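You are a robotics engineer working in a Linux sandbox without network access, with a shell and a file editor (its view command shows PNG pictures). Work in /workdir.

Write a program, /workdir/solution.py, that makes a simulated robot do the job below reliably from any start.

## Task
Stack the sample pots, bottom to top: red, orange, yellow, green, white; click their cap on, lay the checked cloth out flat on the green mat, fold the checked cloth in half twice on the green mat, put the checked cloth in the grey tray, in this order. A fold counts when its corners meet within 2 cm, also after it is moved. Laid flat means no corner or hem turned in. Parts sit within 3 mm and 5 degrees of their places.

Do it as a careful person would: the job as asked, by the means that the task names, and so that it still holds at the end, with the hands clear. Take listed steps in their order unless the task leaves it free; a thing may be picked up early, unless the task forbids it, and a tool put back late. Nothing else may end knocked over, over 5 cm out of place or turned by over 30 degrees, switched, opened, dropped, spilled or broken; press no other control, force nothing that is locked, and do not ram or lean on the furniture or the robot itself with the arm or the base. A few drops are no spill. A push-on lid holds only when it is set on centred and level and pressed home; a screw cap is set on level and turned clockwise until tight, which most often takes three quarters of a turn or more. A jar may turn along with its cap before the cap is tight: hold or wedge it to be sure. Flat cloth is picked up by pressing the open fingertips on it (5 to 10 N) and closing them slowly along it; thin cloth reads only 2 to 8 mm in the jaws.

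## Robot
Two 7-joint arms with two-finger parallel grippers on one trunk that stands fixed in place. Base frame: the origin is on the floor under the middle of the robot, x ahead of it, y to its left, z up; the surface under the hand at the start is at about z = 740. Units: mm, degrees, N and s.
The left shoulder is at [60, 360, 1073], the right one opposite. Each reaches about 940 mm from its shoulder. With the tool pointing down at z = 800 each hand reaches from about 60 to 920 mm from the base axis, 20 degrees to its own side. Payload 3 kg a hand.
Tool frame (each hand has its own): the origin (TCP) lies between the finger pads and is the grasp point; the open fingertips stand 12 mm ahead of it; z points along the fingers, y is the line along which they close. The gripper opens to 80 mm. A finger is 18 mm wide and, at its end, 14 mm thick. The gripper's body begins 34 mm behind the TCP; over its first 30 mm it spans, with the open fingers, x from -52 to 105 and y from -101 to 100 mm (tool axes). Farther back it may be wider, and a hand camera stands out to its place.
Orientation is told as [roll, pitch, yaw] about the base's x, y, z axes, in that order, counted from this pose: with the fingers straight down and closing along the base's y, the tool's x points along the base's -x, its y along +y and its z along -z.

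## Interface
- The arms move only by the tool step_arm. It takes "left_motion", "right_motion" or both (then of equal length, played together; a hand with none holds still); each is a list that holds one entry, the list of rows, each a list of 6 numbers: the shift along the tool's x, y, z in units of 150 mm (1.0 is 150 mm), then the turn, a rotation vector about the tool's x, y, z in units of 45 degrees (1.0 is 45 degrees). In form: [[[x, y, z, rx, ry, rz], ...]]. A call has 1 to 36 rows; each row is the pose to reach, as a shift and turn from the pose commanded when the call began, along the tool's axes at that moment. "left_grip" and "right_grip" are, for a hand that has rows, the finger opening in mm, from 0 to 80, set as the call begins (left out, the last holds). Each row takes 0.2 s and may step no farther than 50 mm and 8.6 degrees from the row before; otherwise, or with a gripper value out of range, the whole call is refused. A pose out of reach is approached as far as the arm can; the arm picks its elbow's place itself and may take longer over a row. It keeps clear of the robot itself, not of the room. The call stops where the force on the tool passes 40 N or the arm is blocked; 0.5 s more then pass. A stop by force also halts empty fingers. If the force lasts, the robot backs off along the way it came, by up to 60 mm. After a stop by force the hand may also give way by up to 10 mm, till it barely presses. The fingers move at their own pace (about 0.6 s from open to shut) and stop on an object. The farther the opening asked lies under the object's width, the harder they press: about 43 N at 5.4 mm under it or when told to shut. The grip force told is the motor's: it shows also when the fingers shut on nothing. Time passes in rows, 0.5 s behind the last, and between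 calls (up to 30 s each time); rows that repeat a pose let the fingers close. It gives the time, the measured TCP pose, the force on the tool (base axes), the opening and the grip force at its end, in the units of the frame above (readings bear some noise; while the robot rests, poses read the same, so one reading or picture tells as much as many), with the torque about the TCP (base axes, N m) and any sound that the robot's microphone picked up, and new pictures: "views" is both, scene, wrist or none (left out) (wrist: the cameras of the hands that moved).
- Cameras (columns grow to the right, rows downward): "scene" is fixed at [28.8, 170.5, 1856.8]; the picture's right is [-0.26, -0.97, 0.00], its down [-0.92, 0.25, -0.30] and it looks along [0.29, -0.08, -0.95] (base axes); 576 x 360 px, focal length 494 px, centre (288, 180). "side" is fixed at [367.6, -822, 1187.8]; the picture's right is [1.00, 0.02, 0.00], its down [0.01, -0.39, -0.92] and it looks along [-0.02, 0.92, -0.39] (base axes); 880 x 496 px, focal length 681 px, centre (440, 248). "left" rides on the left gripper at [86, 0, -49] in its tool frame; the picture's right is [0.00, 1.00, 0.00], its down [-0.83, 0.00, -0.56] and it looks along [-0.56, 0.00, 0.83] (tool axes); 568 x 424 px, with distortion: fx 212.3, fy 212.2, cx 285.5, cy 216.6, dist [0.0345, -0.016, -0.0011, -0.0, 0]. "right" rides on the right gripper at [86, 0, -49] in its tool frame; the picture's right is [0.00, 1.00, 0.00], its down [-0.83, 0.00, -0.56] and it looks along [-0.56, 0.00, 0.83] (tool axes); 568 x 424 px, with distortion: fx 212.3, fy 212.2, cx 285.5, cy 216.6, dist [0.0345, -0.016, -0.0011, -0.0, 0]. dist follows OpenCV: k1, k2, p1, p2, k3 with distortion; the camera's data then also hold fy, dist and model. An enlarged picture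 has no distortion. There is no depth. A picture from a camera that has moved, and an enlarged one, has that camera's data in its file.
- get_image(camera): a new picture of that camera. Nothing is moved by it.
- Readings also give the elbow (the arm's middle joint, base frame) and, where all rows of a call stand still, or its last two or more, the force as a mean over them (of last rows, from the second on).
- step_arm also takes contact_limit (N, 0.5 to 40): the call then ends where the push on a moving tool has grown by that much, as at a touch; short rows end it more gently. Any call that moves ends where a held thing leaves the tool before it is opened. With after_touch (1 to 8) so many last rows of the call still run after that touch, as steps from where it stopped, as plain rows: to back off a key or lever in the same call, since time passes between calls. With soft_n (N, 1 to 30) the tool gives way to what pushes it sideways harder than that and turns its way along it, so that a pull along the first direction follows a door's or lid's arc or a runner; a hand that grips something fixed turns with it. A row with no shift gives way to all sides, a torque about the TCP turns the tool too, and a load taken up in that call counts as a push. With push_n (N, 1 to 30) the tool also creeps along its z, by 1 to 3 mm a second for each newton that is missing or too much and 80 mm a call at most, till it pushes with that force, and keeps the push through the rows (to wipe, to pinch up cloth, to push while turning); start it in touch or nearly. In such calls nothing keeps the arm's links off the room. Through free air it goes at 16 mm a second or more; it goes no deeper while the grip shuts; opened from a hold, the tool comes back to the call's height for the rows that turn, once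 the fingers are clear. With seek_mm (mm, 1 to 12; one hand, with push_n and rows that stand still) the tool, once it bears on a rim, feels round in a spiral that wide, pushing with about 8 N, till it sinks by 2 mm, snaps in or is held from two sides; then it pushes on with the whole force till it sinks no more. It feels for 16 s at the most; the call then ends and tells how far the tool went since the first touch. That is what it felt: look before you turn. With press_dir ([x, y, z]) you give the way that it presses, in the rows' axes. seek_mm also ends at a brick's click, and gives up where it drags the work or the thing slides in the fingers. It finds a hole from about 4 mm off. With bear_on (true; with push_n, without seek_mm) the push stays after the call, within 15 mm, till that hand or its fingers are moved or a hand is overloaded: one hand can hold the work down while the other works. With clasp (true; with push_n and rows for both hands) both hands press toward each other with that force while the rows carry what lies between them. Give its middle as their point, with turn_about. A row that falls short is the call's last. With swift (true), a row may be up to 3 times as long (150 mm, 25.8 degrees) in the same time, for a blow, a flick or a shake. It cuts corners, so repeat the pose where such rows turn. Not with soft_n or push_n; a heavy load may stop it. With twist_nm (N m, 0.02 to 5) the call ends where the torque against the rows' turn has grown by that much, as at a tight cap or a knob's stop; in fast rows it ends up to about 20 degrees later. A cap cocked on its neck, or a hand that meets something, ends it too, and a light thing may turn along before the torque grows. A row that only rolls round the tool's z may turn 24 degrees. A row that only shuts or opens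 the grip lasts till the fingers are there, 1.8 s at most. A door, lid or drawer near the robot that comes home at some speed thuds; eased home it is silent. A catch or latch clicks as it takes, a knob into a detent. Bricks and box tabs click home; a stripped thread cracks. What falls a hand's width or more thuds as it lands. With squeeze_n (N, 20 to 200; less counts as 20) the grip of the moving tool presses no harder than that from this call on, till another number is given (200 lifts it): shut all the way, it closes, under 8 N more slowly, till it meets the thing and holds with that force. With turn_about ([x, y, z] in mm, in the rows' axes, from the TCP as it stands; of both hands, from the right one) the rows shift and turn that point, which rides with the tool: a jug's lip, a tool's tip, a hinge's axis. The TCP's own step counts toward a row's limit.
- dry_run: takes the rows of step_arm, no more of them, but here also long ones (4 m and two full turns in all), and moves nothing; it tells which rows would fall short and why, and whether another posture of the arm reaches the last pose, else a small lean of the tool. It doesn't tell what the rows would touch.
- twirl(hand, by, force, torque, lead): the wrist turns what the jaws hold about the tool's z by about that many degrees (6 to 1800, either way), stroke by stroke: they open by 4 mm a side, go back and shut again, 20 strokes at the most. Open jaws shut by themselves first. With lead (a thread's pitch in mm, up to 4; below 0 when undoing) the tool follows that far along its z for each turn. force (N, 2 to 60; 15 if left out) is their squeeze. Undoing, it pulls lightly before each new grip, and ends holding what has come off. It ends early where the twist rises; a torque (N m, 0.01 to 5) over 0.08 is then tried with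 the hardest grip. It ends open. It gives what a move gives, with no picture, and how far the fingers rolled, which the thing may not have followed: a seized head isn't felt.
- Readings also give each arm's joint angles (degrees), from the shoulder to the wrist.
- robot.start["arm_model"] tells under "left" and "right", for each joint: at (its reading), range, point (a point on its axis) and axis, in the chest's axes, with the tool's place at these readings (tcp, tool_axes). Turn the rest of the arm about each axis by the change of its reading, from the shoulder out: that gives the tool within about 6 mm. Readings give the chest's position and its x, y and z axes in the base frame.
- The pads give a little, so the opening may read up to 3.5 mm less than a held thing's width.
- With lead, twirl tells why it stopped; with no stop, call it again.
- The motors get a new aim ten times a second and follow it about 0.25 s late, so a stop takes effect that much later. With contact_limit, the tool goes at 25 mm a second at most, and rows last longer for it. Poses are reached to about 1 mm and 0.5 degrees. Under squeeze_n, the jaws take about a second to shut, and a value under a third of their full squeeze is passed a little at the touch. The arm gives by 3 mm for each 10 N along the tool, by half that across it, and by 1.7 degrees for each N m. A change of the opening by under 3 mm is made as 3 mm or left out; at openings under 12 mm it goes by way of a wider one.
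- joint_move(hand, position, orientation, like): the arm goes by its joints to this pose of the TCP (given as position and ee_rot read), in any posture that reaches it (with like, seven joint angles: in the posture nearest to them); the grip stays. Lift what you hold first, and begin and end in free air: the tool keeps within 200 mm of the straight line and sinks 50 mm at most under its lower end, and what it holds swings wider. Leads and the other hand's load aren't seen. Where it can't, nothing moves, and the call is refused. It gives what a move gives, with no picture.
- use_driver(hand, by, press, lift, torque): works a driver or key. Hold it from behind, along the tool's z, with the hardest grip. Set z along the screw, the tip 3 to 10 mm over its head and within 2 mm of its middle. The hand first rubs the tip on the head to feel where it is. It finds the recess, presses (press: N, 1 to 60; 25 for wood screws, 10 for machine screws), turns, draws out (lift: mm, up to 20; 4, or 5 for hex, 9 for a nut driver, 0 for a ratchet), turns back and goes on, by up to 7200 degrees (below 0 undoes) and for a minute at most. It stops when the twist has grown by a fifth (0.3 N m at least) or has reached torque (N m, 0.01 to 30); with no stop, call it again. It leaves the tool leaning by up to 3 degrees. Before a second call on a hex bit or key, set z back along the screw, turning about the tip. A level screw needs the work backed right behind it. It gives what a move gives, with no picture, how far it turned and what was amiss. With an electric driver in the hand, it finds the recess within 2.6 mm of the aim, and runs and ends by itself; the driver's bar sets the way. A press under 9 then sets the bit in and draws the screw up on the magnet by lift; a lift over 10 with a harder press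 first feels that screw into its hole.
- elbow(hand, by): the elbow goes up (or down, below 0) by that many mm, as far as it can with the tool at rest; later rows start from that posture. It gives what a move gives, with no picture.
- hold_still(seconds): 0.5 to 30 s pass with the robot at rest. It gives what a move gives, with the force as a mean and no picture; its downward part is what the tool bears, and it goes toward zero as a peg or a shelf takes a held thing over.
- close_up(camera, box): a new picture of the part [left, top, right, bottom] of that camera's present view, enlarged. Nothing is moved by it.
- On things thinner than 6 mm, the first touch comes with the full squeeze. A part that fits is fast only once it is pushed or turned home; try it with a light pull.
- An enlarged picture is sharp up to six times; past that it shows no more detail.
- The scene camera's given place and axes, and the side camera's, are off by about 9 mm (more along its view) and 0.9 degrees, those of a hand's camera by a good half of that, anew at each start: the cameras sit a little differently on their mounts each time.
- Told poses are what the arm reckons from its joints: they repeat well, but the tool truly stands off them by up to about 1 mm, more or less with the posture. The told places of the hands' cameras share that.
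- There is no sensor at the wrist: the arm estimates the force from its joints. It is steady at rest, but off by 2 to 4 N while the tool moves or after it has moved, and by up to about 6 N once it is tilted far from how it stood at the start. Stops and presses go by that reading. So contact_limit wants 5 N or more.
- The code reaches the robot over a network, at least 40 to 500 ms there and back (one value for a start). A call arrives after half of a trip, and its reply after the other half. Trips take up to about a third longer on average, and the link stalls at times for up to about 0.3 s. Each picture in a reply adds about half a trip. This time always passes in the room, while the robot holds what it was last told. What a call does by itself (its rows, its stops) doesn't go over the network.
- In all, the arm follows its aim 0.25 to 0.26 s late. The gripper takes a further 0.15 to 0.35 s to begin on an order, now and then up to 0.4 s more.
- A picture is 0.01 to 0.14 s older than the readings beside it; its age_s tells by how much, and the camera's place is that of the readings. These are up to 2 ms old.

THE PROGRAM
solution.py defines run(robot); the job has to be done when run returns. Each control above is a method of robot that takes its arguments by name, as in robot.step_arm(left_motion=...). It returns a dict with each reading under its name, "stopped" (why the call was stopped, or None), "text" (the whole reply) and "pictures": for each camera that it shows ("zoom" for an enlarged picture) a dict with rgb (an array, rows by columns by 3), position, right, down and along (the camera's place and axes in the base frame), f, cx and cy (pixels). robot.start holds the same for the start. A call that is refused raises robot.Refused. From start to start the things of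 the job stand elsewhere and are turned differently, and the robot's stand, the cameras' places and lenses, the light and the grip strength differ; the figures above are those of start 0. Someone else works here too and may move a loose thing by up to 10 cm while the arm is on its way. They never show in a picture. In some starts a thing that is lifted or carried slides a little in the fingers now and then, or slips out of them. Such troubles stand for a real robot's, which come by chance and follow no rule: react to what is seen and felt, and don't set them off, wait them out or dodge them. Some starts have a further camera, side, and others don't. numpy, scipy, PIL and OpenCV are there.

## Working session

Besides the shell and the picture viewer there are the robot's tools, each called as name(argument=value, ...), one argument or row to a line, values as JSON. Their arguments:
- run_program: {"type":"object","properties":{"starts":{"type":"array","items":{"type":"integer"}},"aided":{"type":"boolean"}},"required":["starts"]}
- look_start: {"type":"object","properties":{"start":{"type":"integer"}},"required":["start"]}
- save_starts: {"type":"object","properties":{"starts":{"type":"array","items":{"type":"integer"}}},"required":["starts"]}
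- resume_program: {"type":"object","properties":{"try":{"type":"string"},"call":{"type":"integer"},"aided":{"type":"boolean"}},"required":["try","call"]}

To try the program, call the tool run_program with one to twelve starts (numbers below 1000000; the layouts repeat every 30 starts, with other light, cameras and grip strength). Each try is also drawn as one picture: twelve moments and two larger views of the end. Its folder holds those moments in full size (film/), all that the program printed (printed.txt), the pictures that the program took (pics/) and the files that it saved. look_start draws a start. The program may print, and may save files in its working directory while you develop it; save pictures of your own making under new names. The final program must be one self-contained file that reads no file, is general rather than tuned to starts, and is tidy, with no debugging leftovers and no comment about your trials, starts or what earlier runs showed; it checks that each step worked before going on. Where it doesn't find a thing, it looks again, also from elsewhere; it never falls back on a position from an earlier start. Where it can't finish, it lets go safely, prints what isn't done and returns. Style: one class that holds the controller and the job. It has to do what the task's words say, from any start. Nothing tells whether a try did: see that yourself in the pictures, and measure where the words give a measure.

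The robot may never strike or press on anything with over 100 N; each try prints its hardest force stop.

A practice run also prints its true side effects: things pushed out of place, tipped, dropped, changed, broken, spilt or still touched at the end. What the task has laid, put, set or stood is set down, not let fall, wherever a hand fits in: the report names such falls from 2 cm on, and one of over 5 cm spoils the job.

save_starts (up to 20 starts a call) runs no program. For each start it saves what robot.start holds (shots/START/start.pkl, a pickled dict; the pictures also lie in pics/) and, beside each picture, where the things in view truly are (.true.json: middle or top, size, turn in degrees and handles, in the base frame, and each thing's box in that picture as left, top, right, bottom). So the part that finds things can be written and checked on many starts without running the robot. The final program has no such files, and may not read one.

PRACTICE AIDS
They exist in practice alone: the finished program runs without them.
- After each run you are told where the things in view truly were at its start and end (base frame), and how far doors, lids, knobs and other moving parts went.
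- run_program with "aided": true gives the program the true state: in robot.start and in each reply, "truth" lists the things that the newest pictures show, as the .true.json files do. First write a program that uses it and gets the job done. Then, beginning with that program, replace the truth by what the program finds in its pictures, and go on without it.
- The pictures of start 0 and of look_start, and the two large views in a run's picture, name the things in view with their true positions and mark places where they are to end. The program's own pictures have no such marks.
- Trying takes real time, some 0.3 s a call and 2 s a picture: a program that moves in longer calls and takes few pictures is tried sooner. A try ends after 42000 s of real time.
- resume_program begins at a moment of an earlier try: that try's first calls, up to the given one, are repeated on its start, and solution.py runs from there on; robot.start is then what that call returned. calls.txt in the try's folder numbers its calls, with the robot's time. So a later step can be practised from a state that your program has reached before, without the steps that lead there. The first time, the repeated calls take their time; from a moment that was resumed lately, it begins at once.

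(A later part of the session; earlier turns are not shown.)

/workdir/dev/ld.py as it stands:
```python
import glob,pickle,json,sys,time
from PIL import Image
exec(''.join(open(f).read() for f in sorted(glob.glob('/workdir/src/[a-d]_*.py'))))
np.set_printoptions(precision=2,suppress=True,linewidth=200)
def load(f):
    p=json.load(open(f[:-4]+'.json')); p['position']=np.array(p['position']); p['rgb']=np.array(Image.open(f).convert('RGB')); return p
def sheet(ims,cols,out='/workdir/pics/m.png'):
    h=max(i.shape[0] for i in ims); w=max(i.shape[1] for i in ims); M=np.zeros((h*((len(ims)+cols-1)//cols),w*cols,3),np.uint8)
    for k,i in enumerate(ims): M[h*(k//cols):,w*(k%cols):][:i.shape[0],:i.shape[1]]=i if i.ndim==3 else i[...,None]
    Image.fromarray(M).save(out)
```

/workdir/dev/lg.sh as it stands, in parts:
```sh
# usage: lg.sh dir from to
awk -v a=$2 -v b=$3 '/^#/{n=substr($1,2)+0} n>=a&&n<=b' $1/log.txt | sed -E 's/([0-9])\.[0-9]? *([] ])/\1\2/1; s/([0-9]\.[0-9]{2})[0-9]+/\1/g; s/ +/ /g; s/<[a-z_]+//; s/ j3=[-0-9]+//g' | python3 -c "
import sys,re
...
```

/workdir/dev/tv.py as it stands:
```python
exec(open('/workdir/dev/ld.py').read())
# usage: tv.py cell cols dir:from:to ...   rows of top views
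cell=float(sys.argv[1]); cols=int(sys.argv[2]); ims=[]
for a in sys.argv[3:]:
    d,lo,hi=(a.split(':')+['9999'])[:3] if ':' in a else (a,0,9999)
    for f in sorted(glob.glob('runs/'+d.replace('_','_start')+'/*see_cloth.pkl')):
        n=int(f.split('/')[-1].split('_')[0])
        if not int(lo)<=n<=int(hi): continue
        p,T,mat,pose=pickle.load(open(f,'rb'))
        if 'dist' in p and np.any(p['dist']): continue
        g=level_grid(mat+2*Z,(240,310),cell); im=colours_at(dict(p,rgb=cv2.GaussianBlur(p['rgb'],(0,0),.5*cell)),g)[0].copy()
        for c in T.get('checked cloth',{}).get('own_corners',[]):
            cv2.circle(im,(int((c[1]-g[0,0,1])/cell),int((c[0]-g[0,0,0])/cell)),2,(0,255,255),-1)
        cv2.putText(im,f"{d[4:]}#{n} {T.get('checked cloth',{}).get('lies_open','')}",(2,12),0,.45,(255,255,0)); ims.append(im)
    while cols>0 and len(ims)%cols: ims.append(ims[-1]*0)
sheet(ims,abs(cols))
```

run_program(
  starts=[30,31,32,33,37,38,39,40,41,45,47,49],
  aided=true,
)

```text
start 30: the program ran to its end; ended at 1168 s after 642 calls; force stops 0; side effects: none; picture: runs/052_start30/film.png
truly, at the start (base frame, mm): red sample pot middle [400.0, -55.0, 760.0], turned -60.0 degrees; orange sample pot middle [297.0, -209.0, 760.0], turned -106.0 degrees; yellow sample pot middle [384.0, -254.0, 760.0], turned -172.0 degrees; green sample pot middle [391.0, -165.0, 760.0], turned -12.0 degrees; white sample pot middle [306.0, -25.0, 760.0], turned -89.0 degrees; black pot cap middle [299.0, -120.0, 748.0], turned -164.0 degrees; checked cloth middle [445.0, 252.0, 763.0], its own corners [[419.0, 197.0, 741.0], [488.0, 141.0, 741.0], [401.0, 228.0, 800.0], [364.0, 399.0, 741.0]], 19% lying open; green mat top [498.0, 295.0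, 740.0], turned -90.0 degrees; grey tray top [573.0, -145.0, 744.0], turned -90.0 degrees; grey tray middle [573.0, -145.0, 755.0], turned -90.0 degrees
truly, at the end (base frame, mm): red sample pot middle [754.0, -214.0, 760.0], turned -110.0 degrees; orange sample pot middle [754.0, -214.0, 794.0], turned -155.0 degrees; yellow sample pot middle [754.0, -214.0, 828.0], turned 138.0 degrees; green sample pot middle [754.0, -215.0, 862.0], turned -62.0 degrees; white sample pot middle [753.0, -214.0, 896.0], turned -139.0 degrees; black pot cap middle [753.0, -214.0, 919.0], turned 146.0 degrees; checked cloth middle [567.0, 297.0, 743.0], its own corners [[481.0, 497.0, 749.0], [477.0, 494.0, 749.0], [482.0, 93.0, 745.0], [479.0, 111.0, 750.0]], 50% lying open; green mat top [498.0, 295.0, 740.0], turned -90.0 degrees; grey tray top [573.0, -145.0, 744.0], turned -90.0 degrees; grey tray middle [573.0, -145.0, 755.0], turned -90.0 degrees; yellow t-shirt middle [391.0, 745.0, 770.0], its own corners (two of the hem, then the upper outer ends) [[314.0, 766.0, 742.0], [380.0, 716.0, 744.0], [379.0, 659.0, 741.0], [336.0, 834.0, 741.0]], the middle of its top edge [490.0, 720.0, 749.0], 17% lying open
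Stopped, because practice time is over. Not done: laying out and folding the cloth, and putting it in the tray.

start 31: the program ran to its end; ended at 350 s after 226 calls; force stops 1, the hardest at 40 N; side effects: none; picture: runs/052_start31/film.png
truly, at the start (base frame, mm): red sample pot middle [408.0, -1.0, 760.0], turned -73.0 degrees; orange sample pot middle [286.0, -239.0, 760.0], turned -174.0 degrees; yellow sample pot middle [363.0, -256.0, 760.0], turned 92.0 degrees; green sample pot middle [403.0, -148.0, 760.0], turned -98.0 degrees; white sample pot middle [304.0, -26.0, 760.0], turned -91.0 degrees; black pot cap middle [321.0, -100.0, 748.0], turned -170.0 degrees; checked cloth middle [503.0, 198.0, 765.0], its own corners [[478.0, 144.0, 742.0], [548.0, 99.0, 743.0], [448.0, 193.0, 741.0], [447.0, 354.0, 741.0]], 17% lying open; green mat top [498.0, 295.0, 740.0], turned -90.0 degrees; grey tray top [573.0, -145.0, 744.0], turned -90.0 degrees; grey tray middle [573.0, -145.0, 755.0], turned -90.0 degrees
truly, at the end (base frame, mm): red sample pot middle [754.0, -215.0, 760.0], turned -123.0 degrees; orange sample pot middle [754.0, -216.0, 794.0], turned 137.0 degrees; yellow sample pot middle [753.0, -216.0, 828.0], turned 42.0 degrees; green sample pot middle [753.0, -217.0, 862.0], turned -149.0 degrees; white sample pot middle [571.0, -144.0, 764.0], turned -112.0 degrees; black pot cap middle [571.0, -144.0, 787.0], turned 138.0 degrees; checked cloth middle [503.0, 198.0, 765.0], its own corners [[478.0, 144.0, 742.0], [548.0, 99.0, 743.0], [448.0, 193.0, 741.0], [447.0, 354.0, 741.0]], 17% lying open; green mat top [498.0, 295.0, 740.0], turned -90.0 degrees; grey tray top [573.0, -145.0, 744.0], turned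 -90.0 degrees; grey tray middle [573.0, -145.0, 755.0], turned -90.0 degrees; yellow t-shirt middle [392.0, 744.0, 770.0], its own corners (two of the hem, then the upper outer ends) [[314.0, 765.0, 742.0], [380.0, 716.0, 744.0], [379.0, 659.0, 741.0], [337.0, 834.0, 741.0]], the middle of its top edge [490.0, 720.0, 749.0], 17% lying open
Stopped, because the cap part could not be stacked. Not done: stacking and capping the pots; laying out and folding the cloth, and putting it in the tray.

start 32: the program ran to its end; ended at 369 s after 219 calls; force stops 1, the hardest at 40 N; side effects: sample pot white on the floor; sample cap on the floor; picture: runs/052_start32/film.png
truly, at the start (base frame, mm): red sample pot middle [412.0, -65.0, 760.0], turned -89.0 degrees; orange sample pot middle [296.0, -201.0, 760.0], turned 169.0 degrees; yellow sample pot middle [384.0, -217.0, 760.0], turned -98.0 degrees; green sample pot middle [394.0, -142.0, 760.0], turned -94.0 degrees; white sample pot middle [321.0, -20.0, 760.0], turned 100.0 degrees; black pot cap middle [318.0, -118.0, 748.0], turned -10.0 degrees; checked cloth middle [439.0, 298.0, 764.0], its own corners [[417.0, 273.0, 741.0], [472.0, 198.0, 742.0], [375.0, 268.0, 753.0], [394.0, 463.0, 742.0]], 16% lying open; green mat top [498.0, 295.0, 740.0], turned -90.0 degrees; grey tray top [573.0, -145.0, 744.0], turned -90.0 degrees; grey tray middle [573.0, -145.0, 755.0], turned -90.0 degrees
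truly, at the end (base frame, mm): red sample pot middle [752.0, -216.0, 760.0], turned -169.0 degrees; orange sample pot middle [751.0, -216.0, 794.0], turned 104.0 degrees; yellow sample pot middle [751.0, -216.0, 828.0], turned -178.0 degrees; green sample pot middle [751.0, -215.0, 862.0], turned -145.0 degrees; white sample pot middle [903.0, -523.0, 26.0], turned -3.0 degrees; black pot cap middle [902.0, -546.0, 26.0], turned 177.0 degrees; checked cloth middle [439.0, 298.0, 764.0], its own corners [[417.0, 273.0, 741.0], [472.0, 198.0, 742.0], [375.0, 268.0, 753.0], [394.0, 463.0, 742.0]], 16% lying open; green mat top [498.0, 295.0, 740.0], turned -90.0 degrees; grey tray top [573.0, -145.0, 744.0], turned -90.0 degrees; grey tray middle [573.0, -145.0, 755.0], turned -90.0 degrees; yellow t-shirt middle [392.0, 744.0, 770.0], its own corners (two of the hem, then the upper outer ends) [[314.0, 765.0, 742.0], [380.0, 716.0, 744.0], [379.0, 659.0, 741.0], [337.0, 834.0, 741.0]], the middle of its top edge [490.0, 720.0, 749.0], 17% lying open
Stopped, because the cap part could not be stacked. Not done: stacking and capping the pots; laying out and folding the cloth, and putting it in the tray.

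start 33: the program ran to its end; ended at 1191 s after 561 calls; force stops 0; side effects: none; picture: runs/052_start33/film.png
truly, at the start (base frame, mm): red sample pot middle [404.0, -155.0, 760.0], turned -146.0 degrees; orange sample pot middle [307.0, -307.0, 760.0], turned 158.0 degrees; yellow sample pot middle [388.0, -306.0, 760.0], turned -86.0 degrees; green sample pot middle [391.0, -233.0, 760.0], turned -90.0 degrees; white sample pot middle [314.0, -147.0, 760.0], turned 46.0 degrees; black pot cap middle [311.0, -230.0, 748.0], turned 179.0 degrees; checked cloth middle [459.0, 93.0, 766.0], its own corners [[442.0, 54.0, 741.0], [490.0, -5.0, 743.0], [411.0, 74.0, 766.0], [412.0, 249.0, 741.0]], 16% lying open; green mat top [498.0, 195.0, 740.0], turned -90.0 degrees; grey tray top [573.0, -245.0, 744.0], turned -90.0 degrees; grey tray middle [573.0, -245.0, 755.0], turned -90.0 degrees
truly, at the end (base frame, mm): red sample pot middle [754.0, -315.0, 760.0], turned 134.0 degrees; orange sample pot middle [754.0, -315.0, 794.0], turned 153.0 degrees; yellow sample pot middle [755.0, -314.0, 828.0], turned -91.0 degrees; green sample pot middle [755.0, -314.0, 862.0], turned -140.0 degrees; white sample pot middle [755.0, -313.0, 896.0], turned 26.0 degrees; black pot cap middle [755.0, -313.0, 919.0], turned 129.0 degrees; checked cloth middle [464.0, 231.0, 742.0], its own corners [[648.0, 29.0, 747.0], [302.0, 29.0, 753.0], [286.0, 428.0, 754.0], [602.0, 419.0, 741.0]], 97% lying open; green mat top [498.0, 195.0, 740.0], turned -90.0 degrees; grey tray top [573.0, -245.0, 744.0], turned -90.0 degrees; grey tray middle [573.0, -245.0, 755.0], turned -90.0 degrees; yellow t-shirt middle [392.0, 644.0, 770.0], its own corners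 (two of the hem, then the upper outer ends) [[314.0, 665.0, 742.0], [380.0, 616.0, 744.0], [379.0, 559.0, 741.0], [337.0, 734.0, 741.0]], the middle of its top edge [490.0, 620.0, 749.0], 17% lying open
Stopped, because practice time is over. Not done: laying out and folding the cloth, and putting it in the tray.

start 37: the program ran to its end; ended at 1159 s after 614 calls; force stops 4, the hardest at 70 N; side effects: none; picture: runs/052_start37/film.png
truly, at the start (base frame, mm): red sample pot middle [394.0, 50.0, 760.0], turned 6.0 degrees; orange sample pot middle [303.0, -158.0, 760.0], turned -87.0 degrees; yellow sample pot middle [383.0, -128.0, 760.0], turned -92.0 degrees; green sample pot middle [397.0, -49.0, 760.0], turned 36.0 degrees; white sample pot middle [307.0, 37.0, 760.0], turned -125.0 degrees; black pot cap middle [302.0, -62.0, 748.0], turned 5.0 degrees; checked cloth middle [445.0, 388.0, 763.0], its own corners [[411.0, 348.0, 741.0], [492.0, 271.0, 744.0], [400.0, 348.0, 741.0], [386.0, 559.0, 743.0]], 19% lying open; green mat top [498.0, 395.0, 740.0], turned -90.0 degrees; grey tray top [573.0, -45.0, 744.0], turned -90.0 degrees; grey tray middle [573.0, -45.0, 755.0], turned -90.0 degrees
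truly, at the end (base frame, mm): red sample pot middle [751.0, -119.0, 760.0], turned -44.0 degrees; orange sample pot middle [750.0, -120.0, 794.0], turned -137.0 degrees; yellow sample pot middle [750.0, -121.0, 828.0], turned -172.0 degrees; green sample pot middle [751.0, -121.0, 862.0], turned -15.0 degrees; white sample pot middle [751.0, -121.0, 896.0], turned -175.0 degrees; black pot cap middle [751.0, -121.0, 919.0], turned -94.0 degrees; checked cloth middle [517.0, 347.0, 744.0], its own corners [[372.0, 570.0, 742.0], [658.0, 516.0, 741.0], [657.0, 130.0, 741.0], [330.0, 165.0, 749.0]], 85% lying open; green mat top [498.0, 395.0, 740.0], turned -90.0 degrees; grey tray top [573.0, -45.0, 744.0], turned -90.0 degrees; grey tray middle [573.0, -45.0, 755.0], turned -90.0 degrees; yellow t-shirt middle [392.0, 844.0, 770.0], its own corners (two of the hem, then the upper outer ends) [[314.0, 865.0, 742.0], [381.0, 816.0, 744.0], [380.0, 759.0, 741.0], [337.0, 934.0, 741.0]], the middle of its top edge [490.0, 820.0, 749.0], 17% lying open
Stopped, because practice time is over. Not done: laying out and folding the cloth, and putting it in the tray.

start 38: the program ran to its end; ended at 1210 s after 686 calls; force stops 1, the hardest at 53 N; side effects: none; picture: runs/052_start38/film.png
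truly, at the start (base frame, mm): red sample pot middle [397.0, 17.0, 760.0], turned -23.0 degrees; orange sample pot middle [321.0, -185.0, 760.0], turned -80.0 degrees; yellow sample pot middle [404.0, -174.0, 760.0], turned 61.0 degrees; green sample pot middle [391.0, -78.0, 760.0], turned -114.0 degrees; white sample pot middle [302.0, 39.0, 760.0], turned -103.0 degrees; black pot cap middle [299.0, -56.0, 748.0], turned -153.0 degrees; checked cloth middle [486.0, 278.0, 764.0], its own corners [[459.0, 249.0, 741.0], [525.0, 181.0, 741.0], [432.0, 258.0, 772.0], [423.0, 429.0, 741.0]], 17% lying open; green mat top [498.0, 345.0, 740.0], turned -90.0 degrees; grey tray top [573.0, -95.0, 744.0], turned -90.0 degrees; grey tray middle [573.0, -95.0, 755.0], turned -90.0 degrees
truly, at the end (base frame, mm): red sample pot middle [753.0, -166.0, 760.0], turned -74.0 degrees; orange sample pot middle [752.0, -166.0, 794.0], turned -131.0 degrees; yellow sample pot middle [752.0, -167.0, 828.0], turned 11.0 degrees; green sample pot middle [751.0, -167.0, 862.0], turned -165.0 degrees; white sample pot middle [750.0, -167.0, 896.0], turned -154.0 degrees; black pot cap middle [750.0, -167.0, 919.0], turned 157.0 degrees; checked cloth middle [532.0, 298.0, 747.0], its own corners [[690.0, 109.0, 741.0], [428.0, 115.0, 741.0], [409.0, 494.0, 744.0], [663.0, 490.0, 741.0]], 72% lying open; green mat top [498.0, 345.0, 740.0], turned -90.0 degrees; grey tray top [573.0, -95.0, 744.0], turned -90.0 degrees; grey tray middle [573.0, -95.0, 755.0], turned -90.0 degrees; yellow t-shirt middle [392.0, 794.0, 770.0], its own corners (two of the hem, then the upper outer ends) [[314.0, 815.0, 742.0], [381.0, 766.0, 744.0], [379.0, 709.0, 741.0], [337.0, 884.0, 741.0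]], the middle of its top edge [490.0, 770.0, 749.0], 17% lying open
Stopped, because practice time is over. Not done: laying out and folding the cloth, and putting it in the tray.

start 39: the program ran to its end; ended at 1269 s after 615 calls; force stops 0; side effects: none; picture: runs/052_start39/film.png
truly, at the start (base frame, mm): red sample pot middle [386.0, 20.0, 760.0], turned -73.0 degrees; orange sample pot middle [314.0, -199.0, 760.0], turned 72.0 degrees; yellow sample pot middle [406.0, -162.0, 760.0], turned -93.0 degrees; green sample pot middle [413.0, -77.0, 760.0], turned -88.0 degrees; white sample pot middle [262.0, 60.0, 760.0], turned 131.0 degrees; black pot cap middle [288.0, -67.0, 748.0], turned -142.0 degrees; checked cloth middle [490.0, 307.0, 764.0], its own corners [[453.0, 265.0, 741.0], [519.0, 190.0, 741.0], [453.0, 317.0, 784.0], [506.0, 480.0, 741.0]], 19% lying open; grey tray top [573.0, -95.0, 744.0], turned -90.0 degrees; grey tray middle [573.0, -95.0, 755.0], turned -90.0 degrees
truly, at the end (base frame, mm): red sample pot middle [751.0, -166.0, 760.0], turned -123.0 degrees; orange sample pot middle [751.0, -166.0, 794.0], turned 21.0 degrees; yellow sample pot middle [752.0, -166.0, 828.0], turned -113.0 degrees; green sample pot middle [752.0, -165.0, 862.0], turned -139.0 degrees; white sample pot middle [752.0, -165.0, 896.0], turned 80.0 degrees; black pot cap middle [752.0, -165.0, 919.0], turned 168.0 degrees; checked cloth middle [445.0, 273.0, 749.0], its own corners [[568.0, 137.0, 741.0], [386.0, 207.0, 741.0], [527.0, 246.0, 741.0], [339.0, 465.0, 746.0]], 29% lying open; green mat top [498.0, 345.0, 740.0], turned -90.0 degrees; grey tray top [573.0, -95.0, 744.0], turned -90.0 degrees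; grey tray middle [573.0, -95.0, 755.0], turned -90.0 degrees; yellow t-shirt middle [392.0, 794.0, 770.0], its own corners (two of the hem, then the upper outer ends) [[314.0, 815.0, 742.0], [381.0, 766.0, 744.0], [379.0, 709.0, 741.0], [337.0, 884.0, 741.0]], the middle of its top edge [490.0, 770.0, 749.0], 17% lying open
Stopped, because practice time is over. Not done: laying out and folding the cloth, and putting it in the tray.

start 40: the program ran to its end; ended at 1205 s after 661 calls; force stops 0; side effects: none; picture: runs/052_start40/film.png
truly, at the start (base frame, mm): red sample pot middle [381.0, -111.0, 760.0], turned 122.0 degrees; orange sample pot middle [314.0, -329.0, 760.0], turned 170.0 degrees; yellow sample pot middle [397.0, -328.0, 760.0], turned -89.0 degrees; green sample pot middle [403.0, -243.0, 760.0], turned 41.0 degrees; white sample pot middle [288.0, -123.0, 760.0], turned 13.0 degrees; black pot cap middle [271.0, -242.0, 748.0], turned -64.0 degrees; checked cloth middle [443.0, 205.0, 763.0], its own corners [[420.0, 169.0, 741.0], [469.0, 107.0, 746.0], [404.0, 223.0, 764.0], [417.0, 388.0, 743.0]], 19% lying open; green mat top [498.0, 195.0, 740.0], turned -90.0 degrees; grey tray top [573.0, -245.0, 744.0], turned -90.0 degrees; grey tray middle [573.0, -245.0, 755.0], turned -90.0 degrees; yellow t-shirt middle [392.0, 644.0, 770.0], its own corners (two of the hem, then the upper outer ends) [[314.0, 665.0, 742.0], [380.0, 616.0, 744.0], [379.0, 559.0, 741.0], [337.0, 734.0, 741.0]], the middle of its top edge [490.0, 620.0, 749.0], 17% lying open
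truly, at the end (base frame, mm): red sample pot middle [752.0, -314.0, 760.0], turned 72.0 degrees; orange sample pot middle [752.0, -315.0, 794.0], turned 120.0 degrees; yellow sample pot middle [751.0, -315.0, 828.0], turned -110.0 degrees; green sample pot middle [750.0, -314.0, 862.0], turned -6.0 degrees; white sample pot middle [750.0, -314.0, 896.0], turned -38.0 degrees; black pot cap middle [750.0, -314.0, 919.0], turned -163.0 degrees; checked cloth middle [554.0, 228.0, 744.0], its own corners [[414.0, 6.0, 751.0], [666.0, 57.0, 745.0], [648.0, 443.0, 743.0], [386.0, 417.0, 756.0]], 82% lying open; green mat top [498.0, 195.0, 740.0], turned -90.0 degrees; grey tray top [573.0, -245.0, 744.0], turned -90.0 degrees; grey tray middle [573.0, -245.0, 755.0], turned -90.0 degrees; yellow t-shirt middle [392.0, 644.0, 770.0], its own corners (two of the hem, then the upper outer ends) [[314.0, 665.0, 742.0], [380.0, 616.0, 744.0], [379.0, 559.0, 741.0], [337.0, 734.0, 741.0]], the middle of its top edge [490.0, 620.0, 749.0], 17% lying open
Stopped, because practice time is over. Not done: laying out and folding the cloth, and putting it in the tray.

start 41: the program ran to its end; ended at 1161 s after 641 calls; force stops 6, the hardest at 63 N; side effects: none; picture: runs/052_start41/film.png
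truly, at the start (base frame, mm): red sample pot middle [389.0, 85.0, 760.0], turned 9.0 degrees; orange sample pot middle [332.0, -127.0, 760.0], turned 19.0 degrees; yellow sample pot middle [414.0, -115.0, 760.0], turned 77.0 degrees; green sample pot middle [395.0, -20.0, 760.0], turned -93.0 degrees; white sample pot middle [312.0, 87.0, 760.0], turned -88.0 degrees; black pot cap middle [297.0, 5.0, 748.0], turned 179.0 degrees; checked cloth middle [515.0, 342.0, 766.0], its own corners [[478.0, 311.0, 741.0], [527.0, 231.0, 744.0], [480.0, 369.0, 741.0], [505.0, 519.0, 741.0]], 18% lying open; green mat top [498.0, 395.0, 740.0], turned -90.0 degrees; grey tray top [573.0, -45.0, 744.0], turned -90.0 degrees; grey tray middle [573.0, -45.0, 755.0], turned -90.0 degrees; yellow t-shirt middle [392.0, 844.0, 770.0], its own corners (two of the hem, then the upper outer ends) [[314.0, 865.0, 742.0], [381.0, 816.0, 744.0], [380.0, 759.0, 741.0], [337.0, 934.0, 741.0]], the middle of its top edge [490.0, 820.0, 749.0], 17% lying open
truly, at the end (base frame, mm): red sample pot middle [752.0, -118.0, 760.0], turned -41.0 degrees; orange sample pot middle [752.0, -119.0, 794.0], turned -30.0 degrees; yellow sample pot middle [753.0, -118.0, 828.0], turned 27.0 degrees; green sample pot middle [752.0, -117.0, 862.0], turned -143.0 degrees; white sample pot middle [753.0, -118.0, 896.0], turned -152.0 degrees; black pot cap middle [753.0, -118.0, 919.0], turned 121.0 degrees; checked cloth middle [483.0, 316.0, 742.0], its own corners [[320.0, 105.0, 747.0], [659.0, 132.0, 741.0], [643.0, 533.0, 741.0], [304.0, 498.0, 746.0]], 98% lying open; green mat top [498.0, 395.0, 740.0], turned -90.0 degrees; grey tray top [573.0, -45.0, 744.0], turned -90.0 degrees; grey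 tray middle [573.0, -45.0, 755.0], turned -90.0 degrees; yellow t-shirt middle [392.0, 844.0, 770.0], its own corners (two of the hem, then the upper outer ends) [[314.0, 865.0, 742.0], [381.0, 816.0, 744.0], [380.0, 759.0, 741.0], [337.0, 934.0, 741.0]], the middle of its top edge [490.0, 820.0, 749.0], 17% lying open
Stopped, because practice time is over. Not done: laying out and folding the cloth, and putting it in the tray.

start 45: the program ran to its end; ended at 1161 s after 830 calls; force stops 1, the hardest at 40 N; side effects: none; picture: runs/052_start45/film.png
truly, at the start (base frame, mm): red sample pot middle [401.0, -118.0, 760.0], turned -76.0 degrees; orange sample pot middle [314.0, -325.0, 760.0], turned -94.0 degrees; yellow sample pot middle [399.0, -311.0, 760.0], turned -105.0 degrees; green sample pot middle [391.0, -213.0, 760.0], turned -176.0 degrees; white sample pot middle [299.0, -105.0, 760.0], turned 33.0 degrees; black pot cap middle [300.0, -225.0, 748.0], turned 90.0 degrees; checked cloth middle [437.0, 205.0, 765.0], its own corners [[424.0, 166.0, 741.0], [497.0, 114.0, 742.0], [389.0, 197.0, 773.0], [390.0, 382.0, 741.0]], 18% lying open; green mat top [498.0, 195.0, 740.0], turned -90.0 degrees; grey tray top [573.0, -245.0, 744.0], turned -90.0 degrees; grey tray middle [573.0, -245.0, 755.0], turned -90.0 degrees
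truly, at the end (base frame, mm): red sample pot middle [755.0, -317.0, 760.0], turned -126.0 degrees; orange sample pot middle [755.0, -317.0, 794.0], turned -144.0 degrees; yellow sample pot middle [755.0, -316.0, 828.0], turned -125.0 degrees; green sample pot middle [755.0, -316.0, 862.0], turned 140.0 degrees; white sample pot middle [755.0, -317.0, 896.0], turned -17.0 degrees; black pot cap middle [755.0, -317.0, 919.0], turned 40.0 degrees; checked cloth middle [498.0, 234.0, 742.0], its own corners [[318.0, 433.0, 741.0], [668.0, 443.0, 741.0], [680.0, 41.0, 757.0], [341.0, 29.0, 757.0]], 97% lying open; green mat top [498.0, 195.0, 740.0], turned -90.0 degrees; grey tray top [573.0, -245.0, 744.0], turned -90.0 degrees; yellow t-shirt middle [392.0, 644.0, 770.0], its own corners (two of the hem, then the upper outer ends) [[314.0, 665.0, 742.0], [380.0, 616.0, 744.0], [379.0, 559.0, 741.0], [337.0, 734.0, 741.0]], the middle of its top edge [490.0, 620.0, 749.0], 17% lying open; grey tray middle [573.0, -245.0, 755.0], turned -90.0 degrees
Stopped, because practice time is over. Not done: laying out and folding the cloth, and putting it in the tray.

start 47: the program ran to its end; ended at 1203 s after 583 calls; force stops 0; side effects: none; picture: runs/052_start47/film.png
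truly, at the start (base frame, mm): red sample pot middle [358.0, 24.0, 760.0], turned 55.0 degrees; orange sample pot middle [312.0, -261.0, 760.0], turned -86.0 degrees; yellow sample pot middle [401.0, -260.0, 760.0], turned 1.0 degrees; green sample pot middle [390.0, -76.0, 760.0], turned 138.0 degrees; white sample pot middle [299.0, -64.0, 760.0], turned 115.0 degrees; black pot cap middle [351.0, -174.0, 748.0], turned 33.0 degrees; checked cloth middle [454.0, 192.0, 763.0], its own corners [[422.0, 160.0, 741.0], [488.0, 89.0, 752.0], [403.0, 173.0, 741.0], [408.0, 360.0, 741.0]], 18% lying open; green mat top [498.0, 245.0, 740.0], turned -90.0 degrees; grey tray top [573.0, -195.0, 744.0], turned -90.0 degrees; grey tray middle [573.0, -195.0, 755.0], turned -90.0 degrees; yellow t-shirt middle [391.0, 695.0, 770.0], its own corners (two of the hem, then the upper outer ends) [[314.0, 716.0, 742.0], [380.0, 666.0, 744.0], [379.0, 609.0, 741.0], [336.0, 784.0, 741.0]], the middle of its top edge [490.0, 670.0, 749.0], 17% lying open
truly, at the end (base frame, mm): red sample pot middle [751.0, -268.0, 760.0], turned 5.0 degrees; orange sample pot middle [751.0, -269.0, 794.0], turned -136.0 degrees; yellow sample pot middle [751.0, -269.0, 828.0], turned -49.0 degrees; green sample pot middle [752.0, -269.0, 862.0], turned 89.0 degrees; white sample pot middle [751.0, -269.0, 896.0], turned 65.0 degrees; black pot cap middle [751.0, -269.0, 919.0], turned -17.0 degrees; checked cloth middle [470.0, 251.0, 756.0], its own corners [[392.0, 182.0, 746.0], [431.0, 177.0, 758.0], [576.0, 431.0, 741.0], [366.0, 324.0, 753.0]], 31% lying open; green mat top [498.0, 245.0, 740.0], turned -90.0 degrees; grey tray top [573.0, -195.0, 744.0], turned -90.0 degrees;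 grey tray middle [573.0, -195.0, 755.0], turned -90.0 degrees; yellow t-shirt middle [391.0, 695.0, 770.0], its own corners (two of the hem, then the upper outer ends) [[314.0, 716.0, 742.0], [380.0, 666.0, 744.0], [379.0, 609.0, 741.0], [336.0, 784.0, 741.0]], the middle of its top edge [490.0, 670.0, 749.0], 17% lying open
Stopped, because practice time is over. Not done: laying out and folding the cloth, and putting it in the tray.

start 49: the program ran to its end; ended at 1172 s after 636 calls; force stops 0; side effects: none; picture: runs/052_start49/film.png
truly, at the start (base frame, mm): red sample pot middle [382.0, 46.0, 760.0], turned -80.0 degrees; orange sample pot middle [320.0, -136.0, 760.0], turned -97.0 degrees; yellow sample pot middle [410.0, -119.0, 760.0], turned 91.0 degrees; green sample pot middle [381.0, -33.0, 760.0], turned -95.0 degrees; white sample pot middle [299.0, 30.0, 760.0], turned 19.0 degrees; black pot cap middle [305.0, -48.0, 748.0], turned -99.0 degrees; checked cloth middle [419.0, 317.0, 766.0], its own corners [[392.0, 266.0, 741.0], [475.0, 218.0, 742.0], [384.0, 277.0, 785.0], [322.0, 428.0, 741.0]], 16% lying open; green mat top [498.0, 395.0, 740.0], turned -90.0 degrees; grey tray top [573.0, -45.0, 744.0], turned -90.0 degrees; grey tray middle [573.0, -45.0, 755.0], turned -90.0 degrees; yellow t-shirt middle [392.0, 844.0, 770.0], its own corners (two of the hem, then the upper outer ends) [[314.0, 865.0, 742.0], [381.0, 816.0, 744.0], [380.0, 759.0, 741.0], [337.0, 934.0, 741.0]], the middle of its top edge [490.0, 820.0, 749.0], 17% lying open
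truly, at the end (base frame, mm): red sample pot middle [750.0, -116.0, 760.0], turned -84.0 degrees; orange sample pot middle [750.0, -116.0, 794.0], turned -147.0 degrees; yellow sample pot middle [750.0, -117.0, 828.0], turned 42.0 degrees; green sample pot middle [749.0, -117.0, 862.0], turned -144.0 degrees; white sample pot middle [749.0, -117.0, 896.0], turned -1.0 degrees; black pot cap middle [749.0, -117.0, 919.0], turned -150.0 degrees; checked cloth middle [560.0, 488.0, 747.0], its own corners [[495.0, 581.0, 768.0], [481.0, 595.0, 749.0], [477.0, 577.0, 749.0], [477.0, 579.0, 748.0]], 26% lying open; green mat top [498.0, 395.0, 740.0], turned -90.0 degrees; grey tray top [573.0, -45.0, 744.0], turned -90.0 degrees; grey tray middle [573.0, -45.0, 755.0], turned -90.0 degrees; yellow t-shirt middle [392.0, 844.0, 770.0], its own corners (two of the hem, then the upper outer ends) [[314.0, 865.0, 742.0], [381.0, 816.0, 744.0], [380.0, 759.0, 741.0], [337.0, 934.0, 741.0]], the middle of its top edge [490.0, 820.0, 749.0], 17% lying open
Stopped, because practice time is over. Not done: laying out and folding the cloth, and putting it in the tray.
```

```bash
cd /workdir && python3 dev/ev.py $(dev/L)
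```

```text
052_start30 |#127 (19) fl cast#133 (41) (50) sp396 (92) lay#177 sp354 (97) s s #214! the left hand does not reach the cloth (97) s s (98) flip#231 sp355 (98) dr (98) s s (98) FOLD1#277 (51 m9,20) dr (51 m8,20) s s (51 m9,18) FOLD2#323 (26 m25) dr (26 m25) fl cast#358 (18) (19) (23) (24) #394hover:MEET #394! the right hand does not reach the cloth (19) fl cast#408 (40) sp481 (53) fl sp360 (96) lay#466 sp351 (98) s s s (98) s s s (98) flip#527 sp356 (98) s s #565smooth:MEET #566smooth:MEET s #568hover:MEET #568! the left hand does not reach the cloth (99) dr (99) s s (99) FOLD1#593 (50 m13,18) dr (50 m12,17) s s #638GIVEUP practice time is over
052_start31 #130lower_part:F40 #130! stopped in row 3 (right hand): the force o #139! not all loose pots were found #149! not all loose pots were found #159! not all loose pots were found #169! not all loose pots were found #179! not all loose pots were found #189! not all loose pots were found #199! not all loose pots were found #209! not all loose pots were found #219! not all loose pots were found #222GIVEUP the cap part could not be stacked
052_start32 #120release_part:F40 #122! the cap part is not where it was #124release_part:THUD #132! not all loose pots were found #142! not all loose pots were found #152! not all loose pots were found #162! not all loose pots were found #172! not all loose pots were found #182! not all loose pots were found #192! not all loose pots were found #202! not all loose pots were found #212! not all loose pots were found #215GIVEUP the cap part could not be stacked
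052_start33 |#128 (16) fl cast#134 (39) sp481 (46) fl sp382 (72) lay#190 sp353 (98) FOLD1#217 (60) fl cast#247 (45) sp482 (38) fl sp297 (81) fl sp480 (44) fl sp376 (57) fl cast#351 (40) (31) (39) (34) sp371 (85) lay#406 sp349 (96) s s s s (98) s s (98) flip#463 sp354 (97) s s #498! the left hand does not reach the cloth (98) dr (95) s s s s (97) flip#531 sp348 #556GIVEUP practice time is over
052_start37 #132! the cap part did not settle in its seat |#159 (19) fl cast#165 (44) sp482 (53) fl sp386 (86) lay#222 sp355 (95) s s (95) FOLD1#261 (49 m6,24) dr (49 m6,24) s s (50 m7,22) FOLD2#304 (30) fl cast#331 (38) (35) sp482 (45) fl sp310 (74) fl sp481 (40) fl sp363 (80) lay#434 sp346 (88) lay#462 sp353 (87) fl cast#494 #502gather:F50 #503gather:F57 #504gather:F70 #505gather:F69 (39) (47) sp481 (38) fl sp377 (56) lay#556 sp324 (89) lay#584 sp356 #610GIVEUP practice time is over
052_start38 |#126 (17) fl cast#132 (40) (56) sp482 (56) fl sp329 (82) fl sp374 (75) fl sp366 (59) fl cast#247 (53) sp481 (51) fl sp344 (80) fl sp481 (55) fl sp366 (80) lay#349 #370carry:LEFT #370! stopped in row 5 (left hand): the held thi (53) fl cast#385 #396gather:F53 (40) (36) (33) (35) sp417 (70) lay#441 #446! the cloth's edge is not where it was (72) lay#453 #458! the cloth's edge is not where it was (72) lay#465 #470! the cloth's edge is not where it was (72) fl cast#482 (36) (33) sp408 (56) fl sp474 (42) fl sp412 (31) fl sp451 (38) fl cast#594 (49) sp480 (63) fl sp373 (84) lay#653 sp324 #682GIVEUP practice time is over
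052_start39 |#126 (19) fl cast#132 (38) sp482 (43) fl sp360 (78) lay#189 sp353 (71) lay#217 sp348 (94) s s s s (94) s s s s (95) FOLD1#284 (49 m12,25) lay#308 sp355 (46 m17,23) fl cast#341 (46) (54) sp482 (50) fl sp371 (32) fl sp480 (50) fl sp309 (55) fl cast#450 (50) sp480 (45) fl sp285 (72) fl sp360 (68) fl sp482 (48) fl cast#553 (42) (46) (52) (53) sp482 #607GIVEUP practice time is over
052_start40 #121! the cap part did not settle in its seat |#149 (19) fl cast#155 (32) (54) (53) sp482 (53) fl sp383 (86) fl sp482 (51) fl sp309 (76) fl cast#285 #301carry:LEFT #301! stopped in row 21 (left hand): the held th (20) fl cast#311 (32) sp414 (62) fl sp322 (88) fl sp374 (82) lay#395 sp354 (97) s s s s (97) FOLD1#443 (49 m22,24) dr (48 m22,23) lay#478 sp355 (28) lay#507 sp356 (25 m16,39) fl cast#556 (32) (38) (28) sp403 (25) fl sp410 (30 m17,45) lay#629 sp357 #657GIVEUP practice time is over
052_start41 |#126 (18) fl cast#132 (42) (57) sp483 (57) fl sp317 (76) fl sp370 (83) lay#222 sp354 (89) lay#252 sp328 (89) fl cast#287 #297gather:F57 #300gather:F52 (39) (37) (36) sp482 (55) fl sp331 (84) fl sp313 (77) fl sp482 (50) fl cast#408 #416gather:F53 #417gather:F55 #418gather:F59 #419gather:F63 (40) (38) (44) sp483 (44) fl sp319 (85) fl sp304 (70) fl sp481 (35) fl cast#526 (34) (37) (35) (42) sp481 (42) fl sp388 (83) lay#608 sp347 #637GIVEUP practice time is over
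052_start45 #78take_part:LEFT #78! stopped in row 4 (right hand): the held th #131click_cap:F40 |#140 (18) fl cast#146 (35) sp481 (36) fl sp382 (79) lay#201 sp354 (98) s s (98) FOLD1#241 (49 m15,18) dr (49 m14,18) s s (49 m13,13) FOLD2#287 (26 m18) dr (27 m18) fl cast#322 (51) (50) sp483 (54) fl sp299 (84) fl sp479 (51) fl sp367 (75) lay#430 sp356 (97) s s #469smooth:MEET s #470! the left hand does not reach the cloth #474clear_hands:MEET (97) fl cast#480 #481! the left hand does not reach the cloth #485clear_hands:MEET (97) fl cast#491 #492! the left hand does not reach the cloth #496clear_hands:MEET (97) fl cast#502 #503! the left hand does not reach the cloth #507clear_hands:MEET (97) fl cast#513 #514! the left hand does not reach the cloth #518clear_hands:MEET (97) fl cast#524 #525! the left hand does not reach the cloth #529clear_hands:MEET (97) fl cast#535 #536! the left hand does not reach the cloth #540clear_hands:MEET (97) fl cast#546 #547! the left hand does not reach the cloth #551clear_hands:MEET (97) fl cast#557 #558! the left hand does not reach the cloth #562clear_hands:MEET (97) fl cast#568 #569! the left hand does not reach the cloth #573clear_hands:MEET (97) fl cast#579 #580! the left hand does not reach the cloth #584clear_hands:MEET (97) fl cast#590 #591! the left hand does not reach the cloth #595clear_hands:MEET (97) fl cast#601 #602! the left hand does not reach the cloth #606clear_hands:MEET (97) fl cast#612 #613! the left hand does not reach the cloth #617clear_hands:MEET (97) fl cast#623 #624! the left hand does not reach the cloth #628clear_hands:MEET (97) fl cast#634 #635! the left hand does not reach the cloth #639clear_hands:MEET (97) fl cast#645 #646! the left hand does not reach the cloth #650clear_hands:MEET (97) fl cast#656 #657! the left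 hand does not reach the cloth #661clear_hands:MEET (97) fl cast#667 #668! the left hand does not reach the cloth #672clear_hands:MEET (97) fl cast#678 #679! the left hand does not reach the cloth #683clear_hands:MEET (97) fl cast#689 #690! the left hand does not reach the cloth #694clear_hands:MEET (97) fl cast#700 #701! the left hand does not reach the cloth #705clear_hands:MEET (97) fl cast#711 #712! the left hand does not reach the cloth #716clear_hands:MEET (97) fl cast#722 #723! the left hand does not reach the cloth #727clear_hands:MEET (97) fl cast#733 #734! the left hand does not reach the cloth #738clear_hands:MEET (97) fl cast#744 #745! the left hand does not reach the cloth #749clear_hands:MEET (97) fl cast#755 #756! the left hand does not reach the cloth #760clear_hands:MEET (97) fl cast#766 #767! the left hand does not reach the cloth #771clear_hands:MEET (97) fl cast#777 #778! the left hand does not reach the cloth #782clear_hands:MEET (97) fl cast#788 #789! the left hand does not reach the cloth #793clear_hands:MEET (97) fl cast#799 #800! the left hand does not reach the cloth #804clear_hands:MEET (97) fl cast#810 #811! the left hand does not reach the cloth #815clear_hands:MEET (97) fl cast#821 #822! the left hand does not reach the cloth #826clear_hands:MEET #826GIVEUP practice time is over #830clear_hands:MEET
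052_start47 |#127 (18) fl cast#133 (41) sp483 (42) fl sp396 (88) lay#189 sp350 (86) fl cast#221 (39) sp480 (30) fl sp368 (85) lay#278 sp350 (83) lay#306 sp347 (90) lay#334 sp352 (89) fl cast#366 (43) sp481 (55) fl sp298 (83) fl sp481 (39) fl sp350 (77) fl cast#466 (37) (38) (36) sp481 (39) fl sp290 (75) fl sp480 (40) fl sp370 #575GIVEUP practice time is over
052_start49 |#126 (16) fl cast#132 (37) (44) sp471 (64) fl sp319 (78) fl sp392 (80) lay#219 sp353 (88) lay#249 sp349 (92) s s s s (94) lay#295 sp347 (92) fl cast#330 (48) sp481 (45) fl sp386 (85) lay#391 sp355 (96) s s (96) s s (96) flip#445 sp357 (99) s s s (99) dr (98) s s s (98) flip#511 sp355 (97) s s s (98) dr (96) FOLD1#565 (50 m3,18) dr (50 m3,18) s s (50 m2,17) FOLD2#611 #632GIVEUP practice time is over
```

```bash
cd /workdir; for a in "31 112 131" "32 110 124" "37 112 133" "40 110 122" "45 124 136"; do set -- $a; echo "== $1"; awk -v a=$2 -v b=$3 '/^#/{n=substr($1,2)+0} n>=a&&n<=b' runs/052_start$1/log.txt | sed -E 's/ +/ /g; s/<[a-z_]+//; s/ j3=[-0-9]+//g; s/ \[[^]]*\] F/ F/' | cut -c1-200; done
```

```text
== 31
#112 191.6 take_part r[ 321.4 -100.5 809.7] F-1.3 o50.7 g23 
#113 196.6 carry_part r[ 752.6 -216.2 972.1] F1.2 o50.7 g23 
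#114 197.7 sight r[ 784.2 -254.1 986.6] F0.1 o50.7 g23 
sight topmost [0. 0.8 0. ] 0.4
#116 199.6 lower_part r[ 750.6 -214.8 947. ] F2.4 o50.7 g23 
#117 203.2 lower_part r[ 752.1 -215.4 930.2] F2.2 o50.7 g24 stopped in row 15 (right hand): 
short 1.5
#118 207.4 click_cap r[ 753.2 -215.3 928.4] F4.1 o50.7 g23 heard: snap stopped in row 18 (right hand): 
#119 208.3 click_cap r[ 750.9 -215.2 929.1] F1.1 o50.7 g24 
click True
#120 209.9 release_part r[ 751.3 -215.1 930.3] F1.2 o65.8 g0 
#121 211.2 release_part r[ 751.1 -215.8 980. ] F-0.3 o65.8 g0 
#122 212.2 sight r[ 784.2 -253.7 995.6] F1.6 o65.8 g0 
sight cap [ 1.1 -2.5 0. ] 1.7
#124 214.2 take_part r[ 752.7 -217.7 944.7] F3.1 o65.8 g0 
#125 215.8 take_part r[ 753.1 -217.9 927.4] F2.7 o65.8 g0 
#126 217.6 take_part r[ 753.1 -217.9 927.3] F2.6 o51.0 g23 
#127 219.1 take_part r[ 752.8 -217.9 979.3] F-0.4 o51.0 g23 
#128 219.9 add_part r[ 752.8 -217.8 979.8] F-0.2 o51.0 g22 
#129 223.3 carry_part r[ 572.2 -145. 810.5] F-0.9 o51.0 g24 
#130 224.7 lower_part r[ 572.9 -144.8 795.3] F0.1 o51.2 g23 stopped in row 3 (right hand): the force on the tool passed its limit at 40 N 
SETBACK stopped in row 3 (right hand): the force on the tool passed its limit at 40 N (the readings are from after the stop); the commanded pose is now the measured one
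#131 226.1 release_part r[ 572.1 -144.7 795.3] F0.1 o66.0 g0 
== 32
#110 201.3 take_part r[ 318.4 -119.2 758.2] F1.6 o64.1 g0 
#111 203.3 take_part r[ 318.2 -119.3 758. ] F1.4 o50.4 g36 
#112 204.8 take_part r[ 318.3 -119.8 809.6] F-0.2 o50.4 g36 
#113 210.1 carry_part r[ 751.9 -216.2 972.1] F1.9 o50.4 g36 
#114 211.3 sight r[ 784.2 -253.4 985.9] F0.5 o50.4 g36 
sight topmost [-0.1 -0. 0. ] -0.3
#116 213.6 lower_part r[ 751.6 -215.7 946.2] F0.7 o50.4 g36 
#117 217.6 lower_part r[ 752.7 -215.2 929.2] F1.8 o50.4 g36 stopped in row 16 (right hand): 
short 1.0
#118 221.8 click_cap r[ 753.2 -214.9 928.3] F3.9 o50.4 g36 heard: snap stopped in row 17 (right hand): 
#119 222.7 click_cap r[ 751.6 -215.9 927.9] F1.8 o50.4 g36 
click True
#120 223.7 release_part r[ 752. -215.9 928.4] F1.3 o65.5 g0 stopped in row 1 (right hand): the force on the tool passed its limit at 40 N 
#121 225.2 release_part r[ 751.9 -216.1 978.1] F1.3 o50.4 g34 
#122 226.4 sight r[ 783.9 -253.3 996.6] F-0.3 o50.4 g34 
SETBACK the cap part is not where it was
#124 228.5 release_part r[ 784. -253.9 996.7] F0.4 o66.6 g0 heard: thud, thud 
== 37
#112 187.6 carry_part r[ 749.6 -121. 972.5] F0.3 o50.7 g38 
#113 188.6 sight r[ 781.5 -159.7 985.6] F-0.4 o50.7 g38 
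sight topmost [-0.2 0.1 0. ] 0.4
#115 190.8 lower_part r[ 748.3 -120.8 944.8] F0.1 o50.7 g38 
#116 194.7 lower_part r[ 749.8 -120.6 928.8] F0.6 o50.7 g38 stopped in row 16 (right hand): 
short 1.5
#117 198.7 click_cap r[ 750.2 -120.5 928.8] F3.2 o50.7 g38 stopped in row 17 (right hand): 
#118 199.5 click_cap r[ 749.2 -121.3 928.9] F3.5 o50.7 g39 
#119 204.8 click_cap r[ 751.9 -120.4 928.9] F5.4 o50.7 g38 stopped in row 23 (right hand): 
#120 205.6 click_cap r[ 750.9 -120.8 929.1] F5.4 o50.7 g38 
click False
#121 207.4 release_part r[ 750.9 -120.7 929.1] F0.3 o65.7 g0 
#122 208.6 release_part r[ 748.9 -120.6 976.3] F-0.4 o65.7 g0 
#123 209.6 sight r[ 783.2 -158.9 998.1] F0.8 o65.7 g0 
sight cap [ 2.2 -0.8 0. ] 1.9
#125 211.5 take_part r[ 752.7 -122.2 945.8] F-0.4 o65.7 g0 
#126 213.1 take_part r[ 752.7 -121.8 928.8] F0.3 o65.7 g0 
#127 214.9 take_part r[ 752.8 -121.9 929. ] F0.2 o50.7 g38 
#128 216.3 take_part r[ 752.7 -122. 980.9] F-2.4 o50.7 g38 
#129 217.1 add_part r[ 752.7 -122. 980.8] F-2.0 o50.7 g38 
#130 220.5 carry_part r[575.4 -48.9 812.1] F-0.4 o50.7 g38 
#131 221.7 lower_part r[575.8 -48.8 782.2] F0.7 o50.7 g39 
#132 225.8 lower_part r[574.5 -47.2 761.6] F2.1 o50.7 g38 stopped in row 18 (right hand): 
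short -1.2
SETBACK the cap part did not settle in its seat
#133 227.4 release_part r[574.6 -47.2 761.6] F2.0 o65.7 g0 
== 40
#110 183.2 take_part r[ 271.1 -242.5 757.8] F1.4 o64.0 g0 
#111 185.0 take_part r[ 271.2 -242.5 757.8] F1.4 o50.8 g21 
#112 186.6 take_part r[ 271.6 -241.7 805.9] F0.7 o50.8 g21 right hand out of reach, : row 4 (row 4: joint 4 at its end (1 is at the shoulder); short by 4.0 mm and 0.0 degrees)
#113 191.8 carry_part r[ 751.9 -314.1 970.7] F1.0 o50.8 g21 
#114 192.9 sight r[ 782.2 -353.2 986.2] F2.0 o50.8 g21 
sight topmost [-0.1 -0.5 0. ] 0.4
#116 194.9 lower_part r[ 750.2 -315.4 945.6] F1.4 o50.8 g21 
#117 198.3 lower_part r[ 750.8 -315.3 932.5] F1.6 o50.8 g21 stopped in row 14 (right hand): 
short 4.7
#118 199.3 add_part r[ 750.8 -314.8 957. ] F1.0 o50.8 g21 
#119 202.5 carry_part r[ 574.1 -245.8 810.1] F1.1 o50.4 g20 
#120 203.7 lower_part r[ 573.6 -245.3 779.8] F1.0 o50.4 g20 
#121 206.6 lower_part r[ 574.3 -245.4 769.1] F2.1 o50.4 g20 stopped in row 11 (right hand): 
short 7.3
SETBACK the cap part did not settle in its seat
#122 208.2 release_part r[ 574.3 -245.4 769.1] F1.7 o66.5 g0 
== 45
#124 209.1 sight r[ 786.8 -355.8 985.5] F1.4 o51.0 g30 
sight topmost [0. 0.1 0. ] 0.6
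#126 211.0 lower_part r[ 753.8 -317.8 946.4] F1.2 o51.0 g30 
#127 214.9 lower_part r[ 755.1 -316.3 929.4] F1.7 o51.0 g30 stopped in row 17 (right hand): 
short 0.8
#128 218.8 click_cap r[ 755.9 -316.7 929.3] F6.4 o50.8 g30 stopped in row 16 (right hand): 
#129 219.6 click_cap r[ 755.3 -316.3 929.6] F5.1 o50.8 g29 
#130 224.5 click_cap r[ 756.5 -316.8 927.9] F4.4 o50.8 g30 heard: snap stopped in row 22 (right hand): 
#131 225.5 click_cap r[ 755.9 -316.8 928.3] F0.6 o50.8 g30 stopped in row 1 (right hand): the force on the tool passed its limit at 40 N 
click True
#132 227.0 release_part r[ 755.9 -316.9 928.3] F-0.9 o65.9 g0 
#133 228.2 release_part r[ 755.3 -317.5 978.3] F-0.6 o65.9 g0 
#134 229.2 sight r[ 786.3 -354.9 996.8] F0.9 o65.9 g0 
sight cap [ 1.4 -0.7 0. ] 0.9
#136 230.7 let_go l[ 500.7 436.3 1050.1] F-0.5 o40.0 g0 r[ 786. -355.6 996.5] [ 0.3 -0.3 -50.1] F0.4 o39.7 g0 
```

```bash
cd /workdir && python3 dev/tv.py 2.6 8 052_41:130:410 052_47:130:370 052_38:130:350 052_49:130:332
```

```text
(no output)
```

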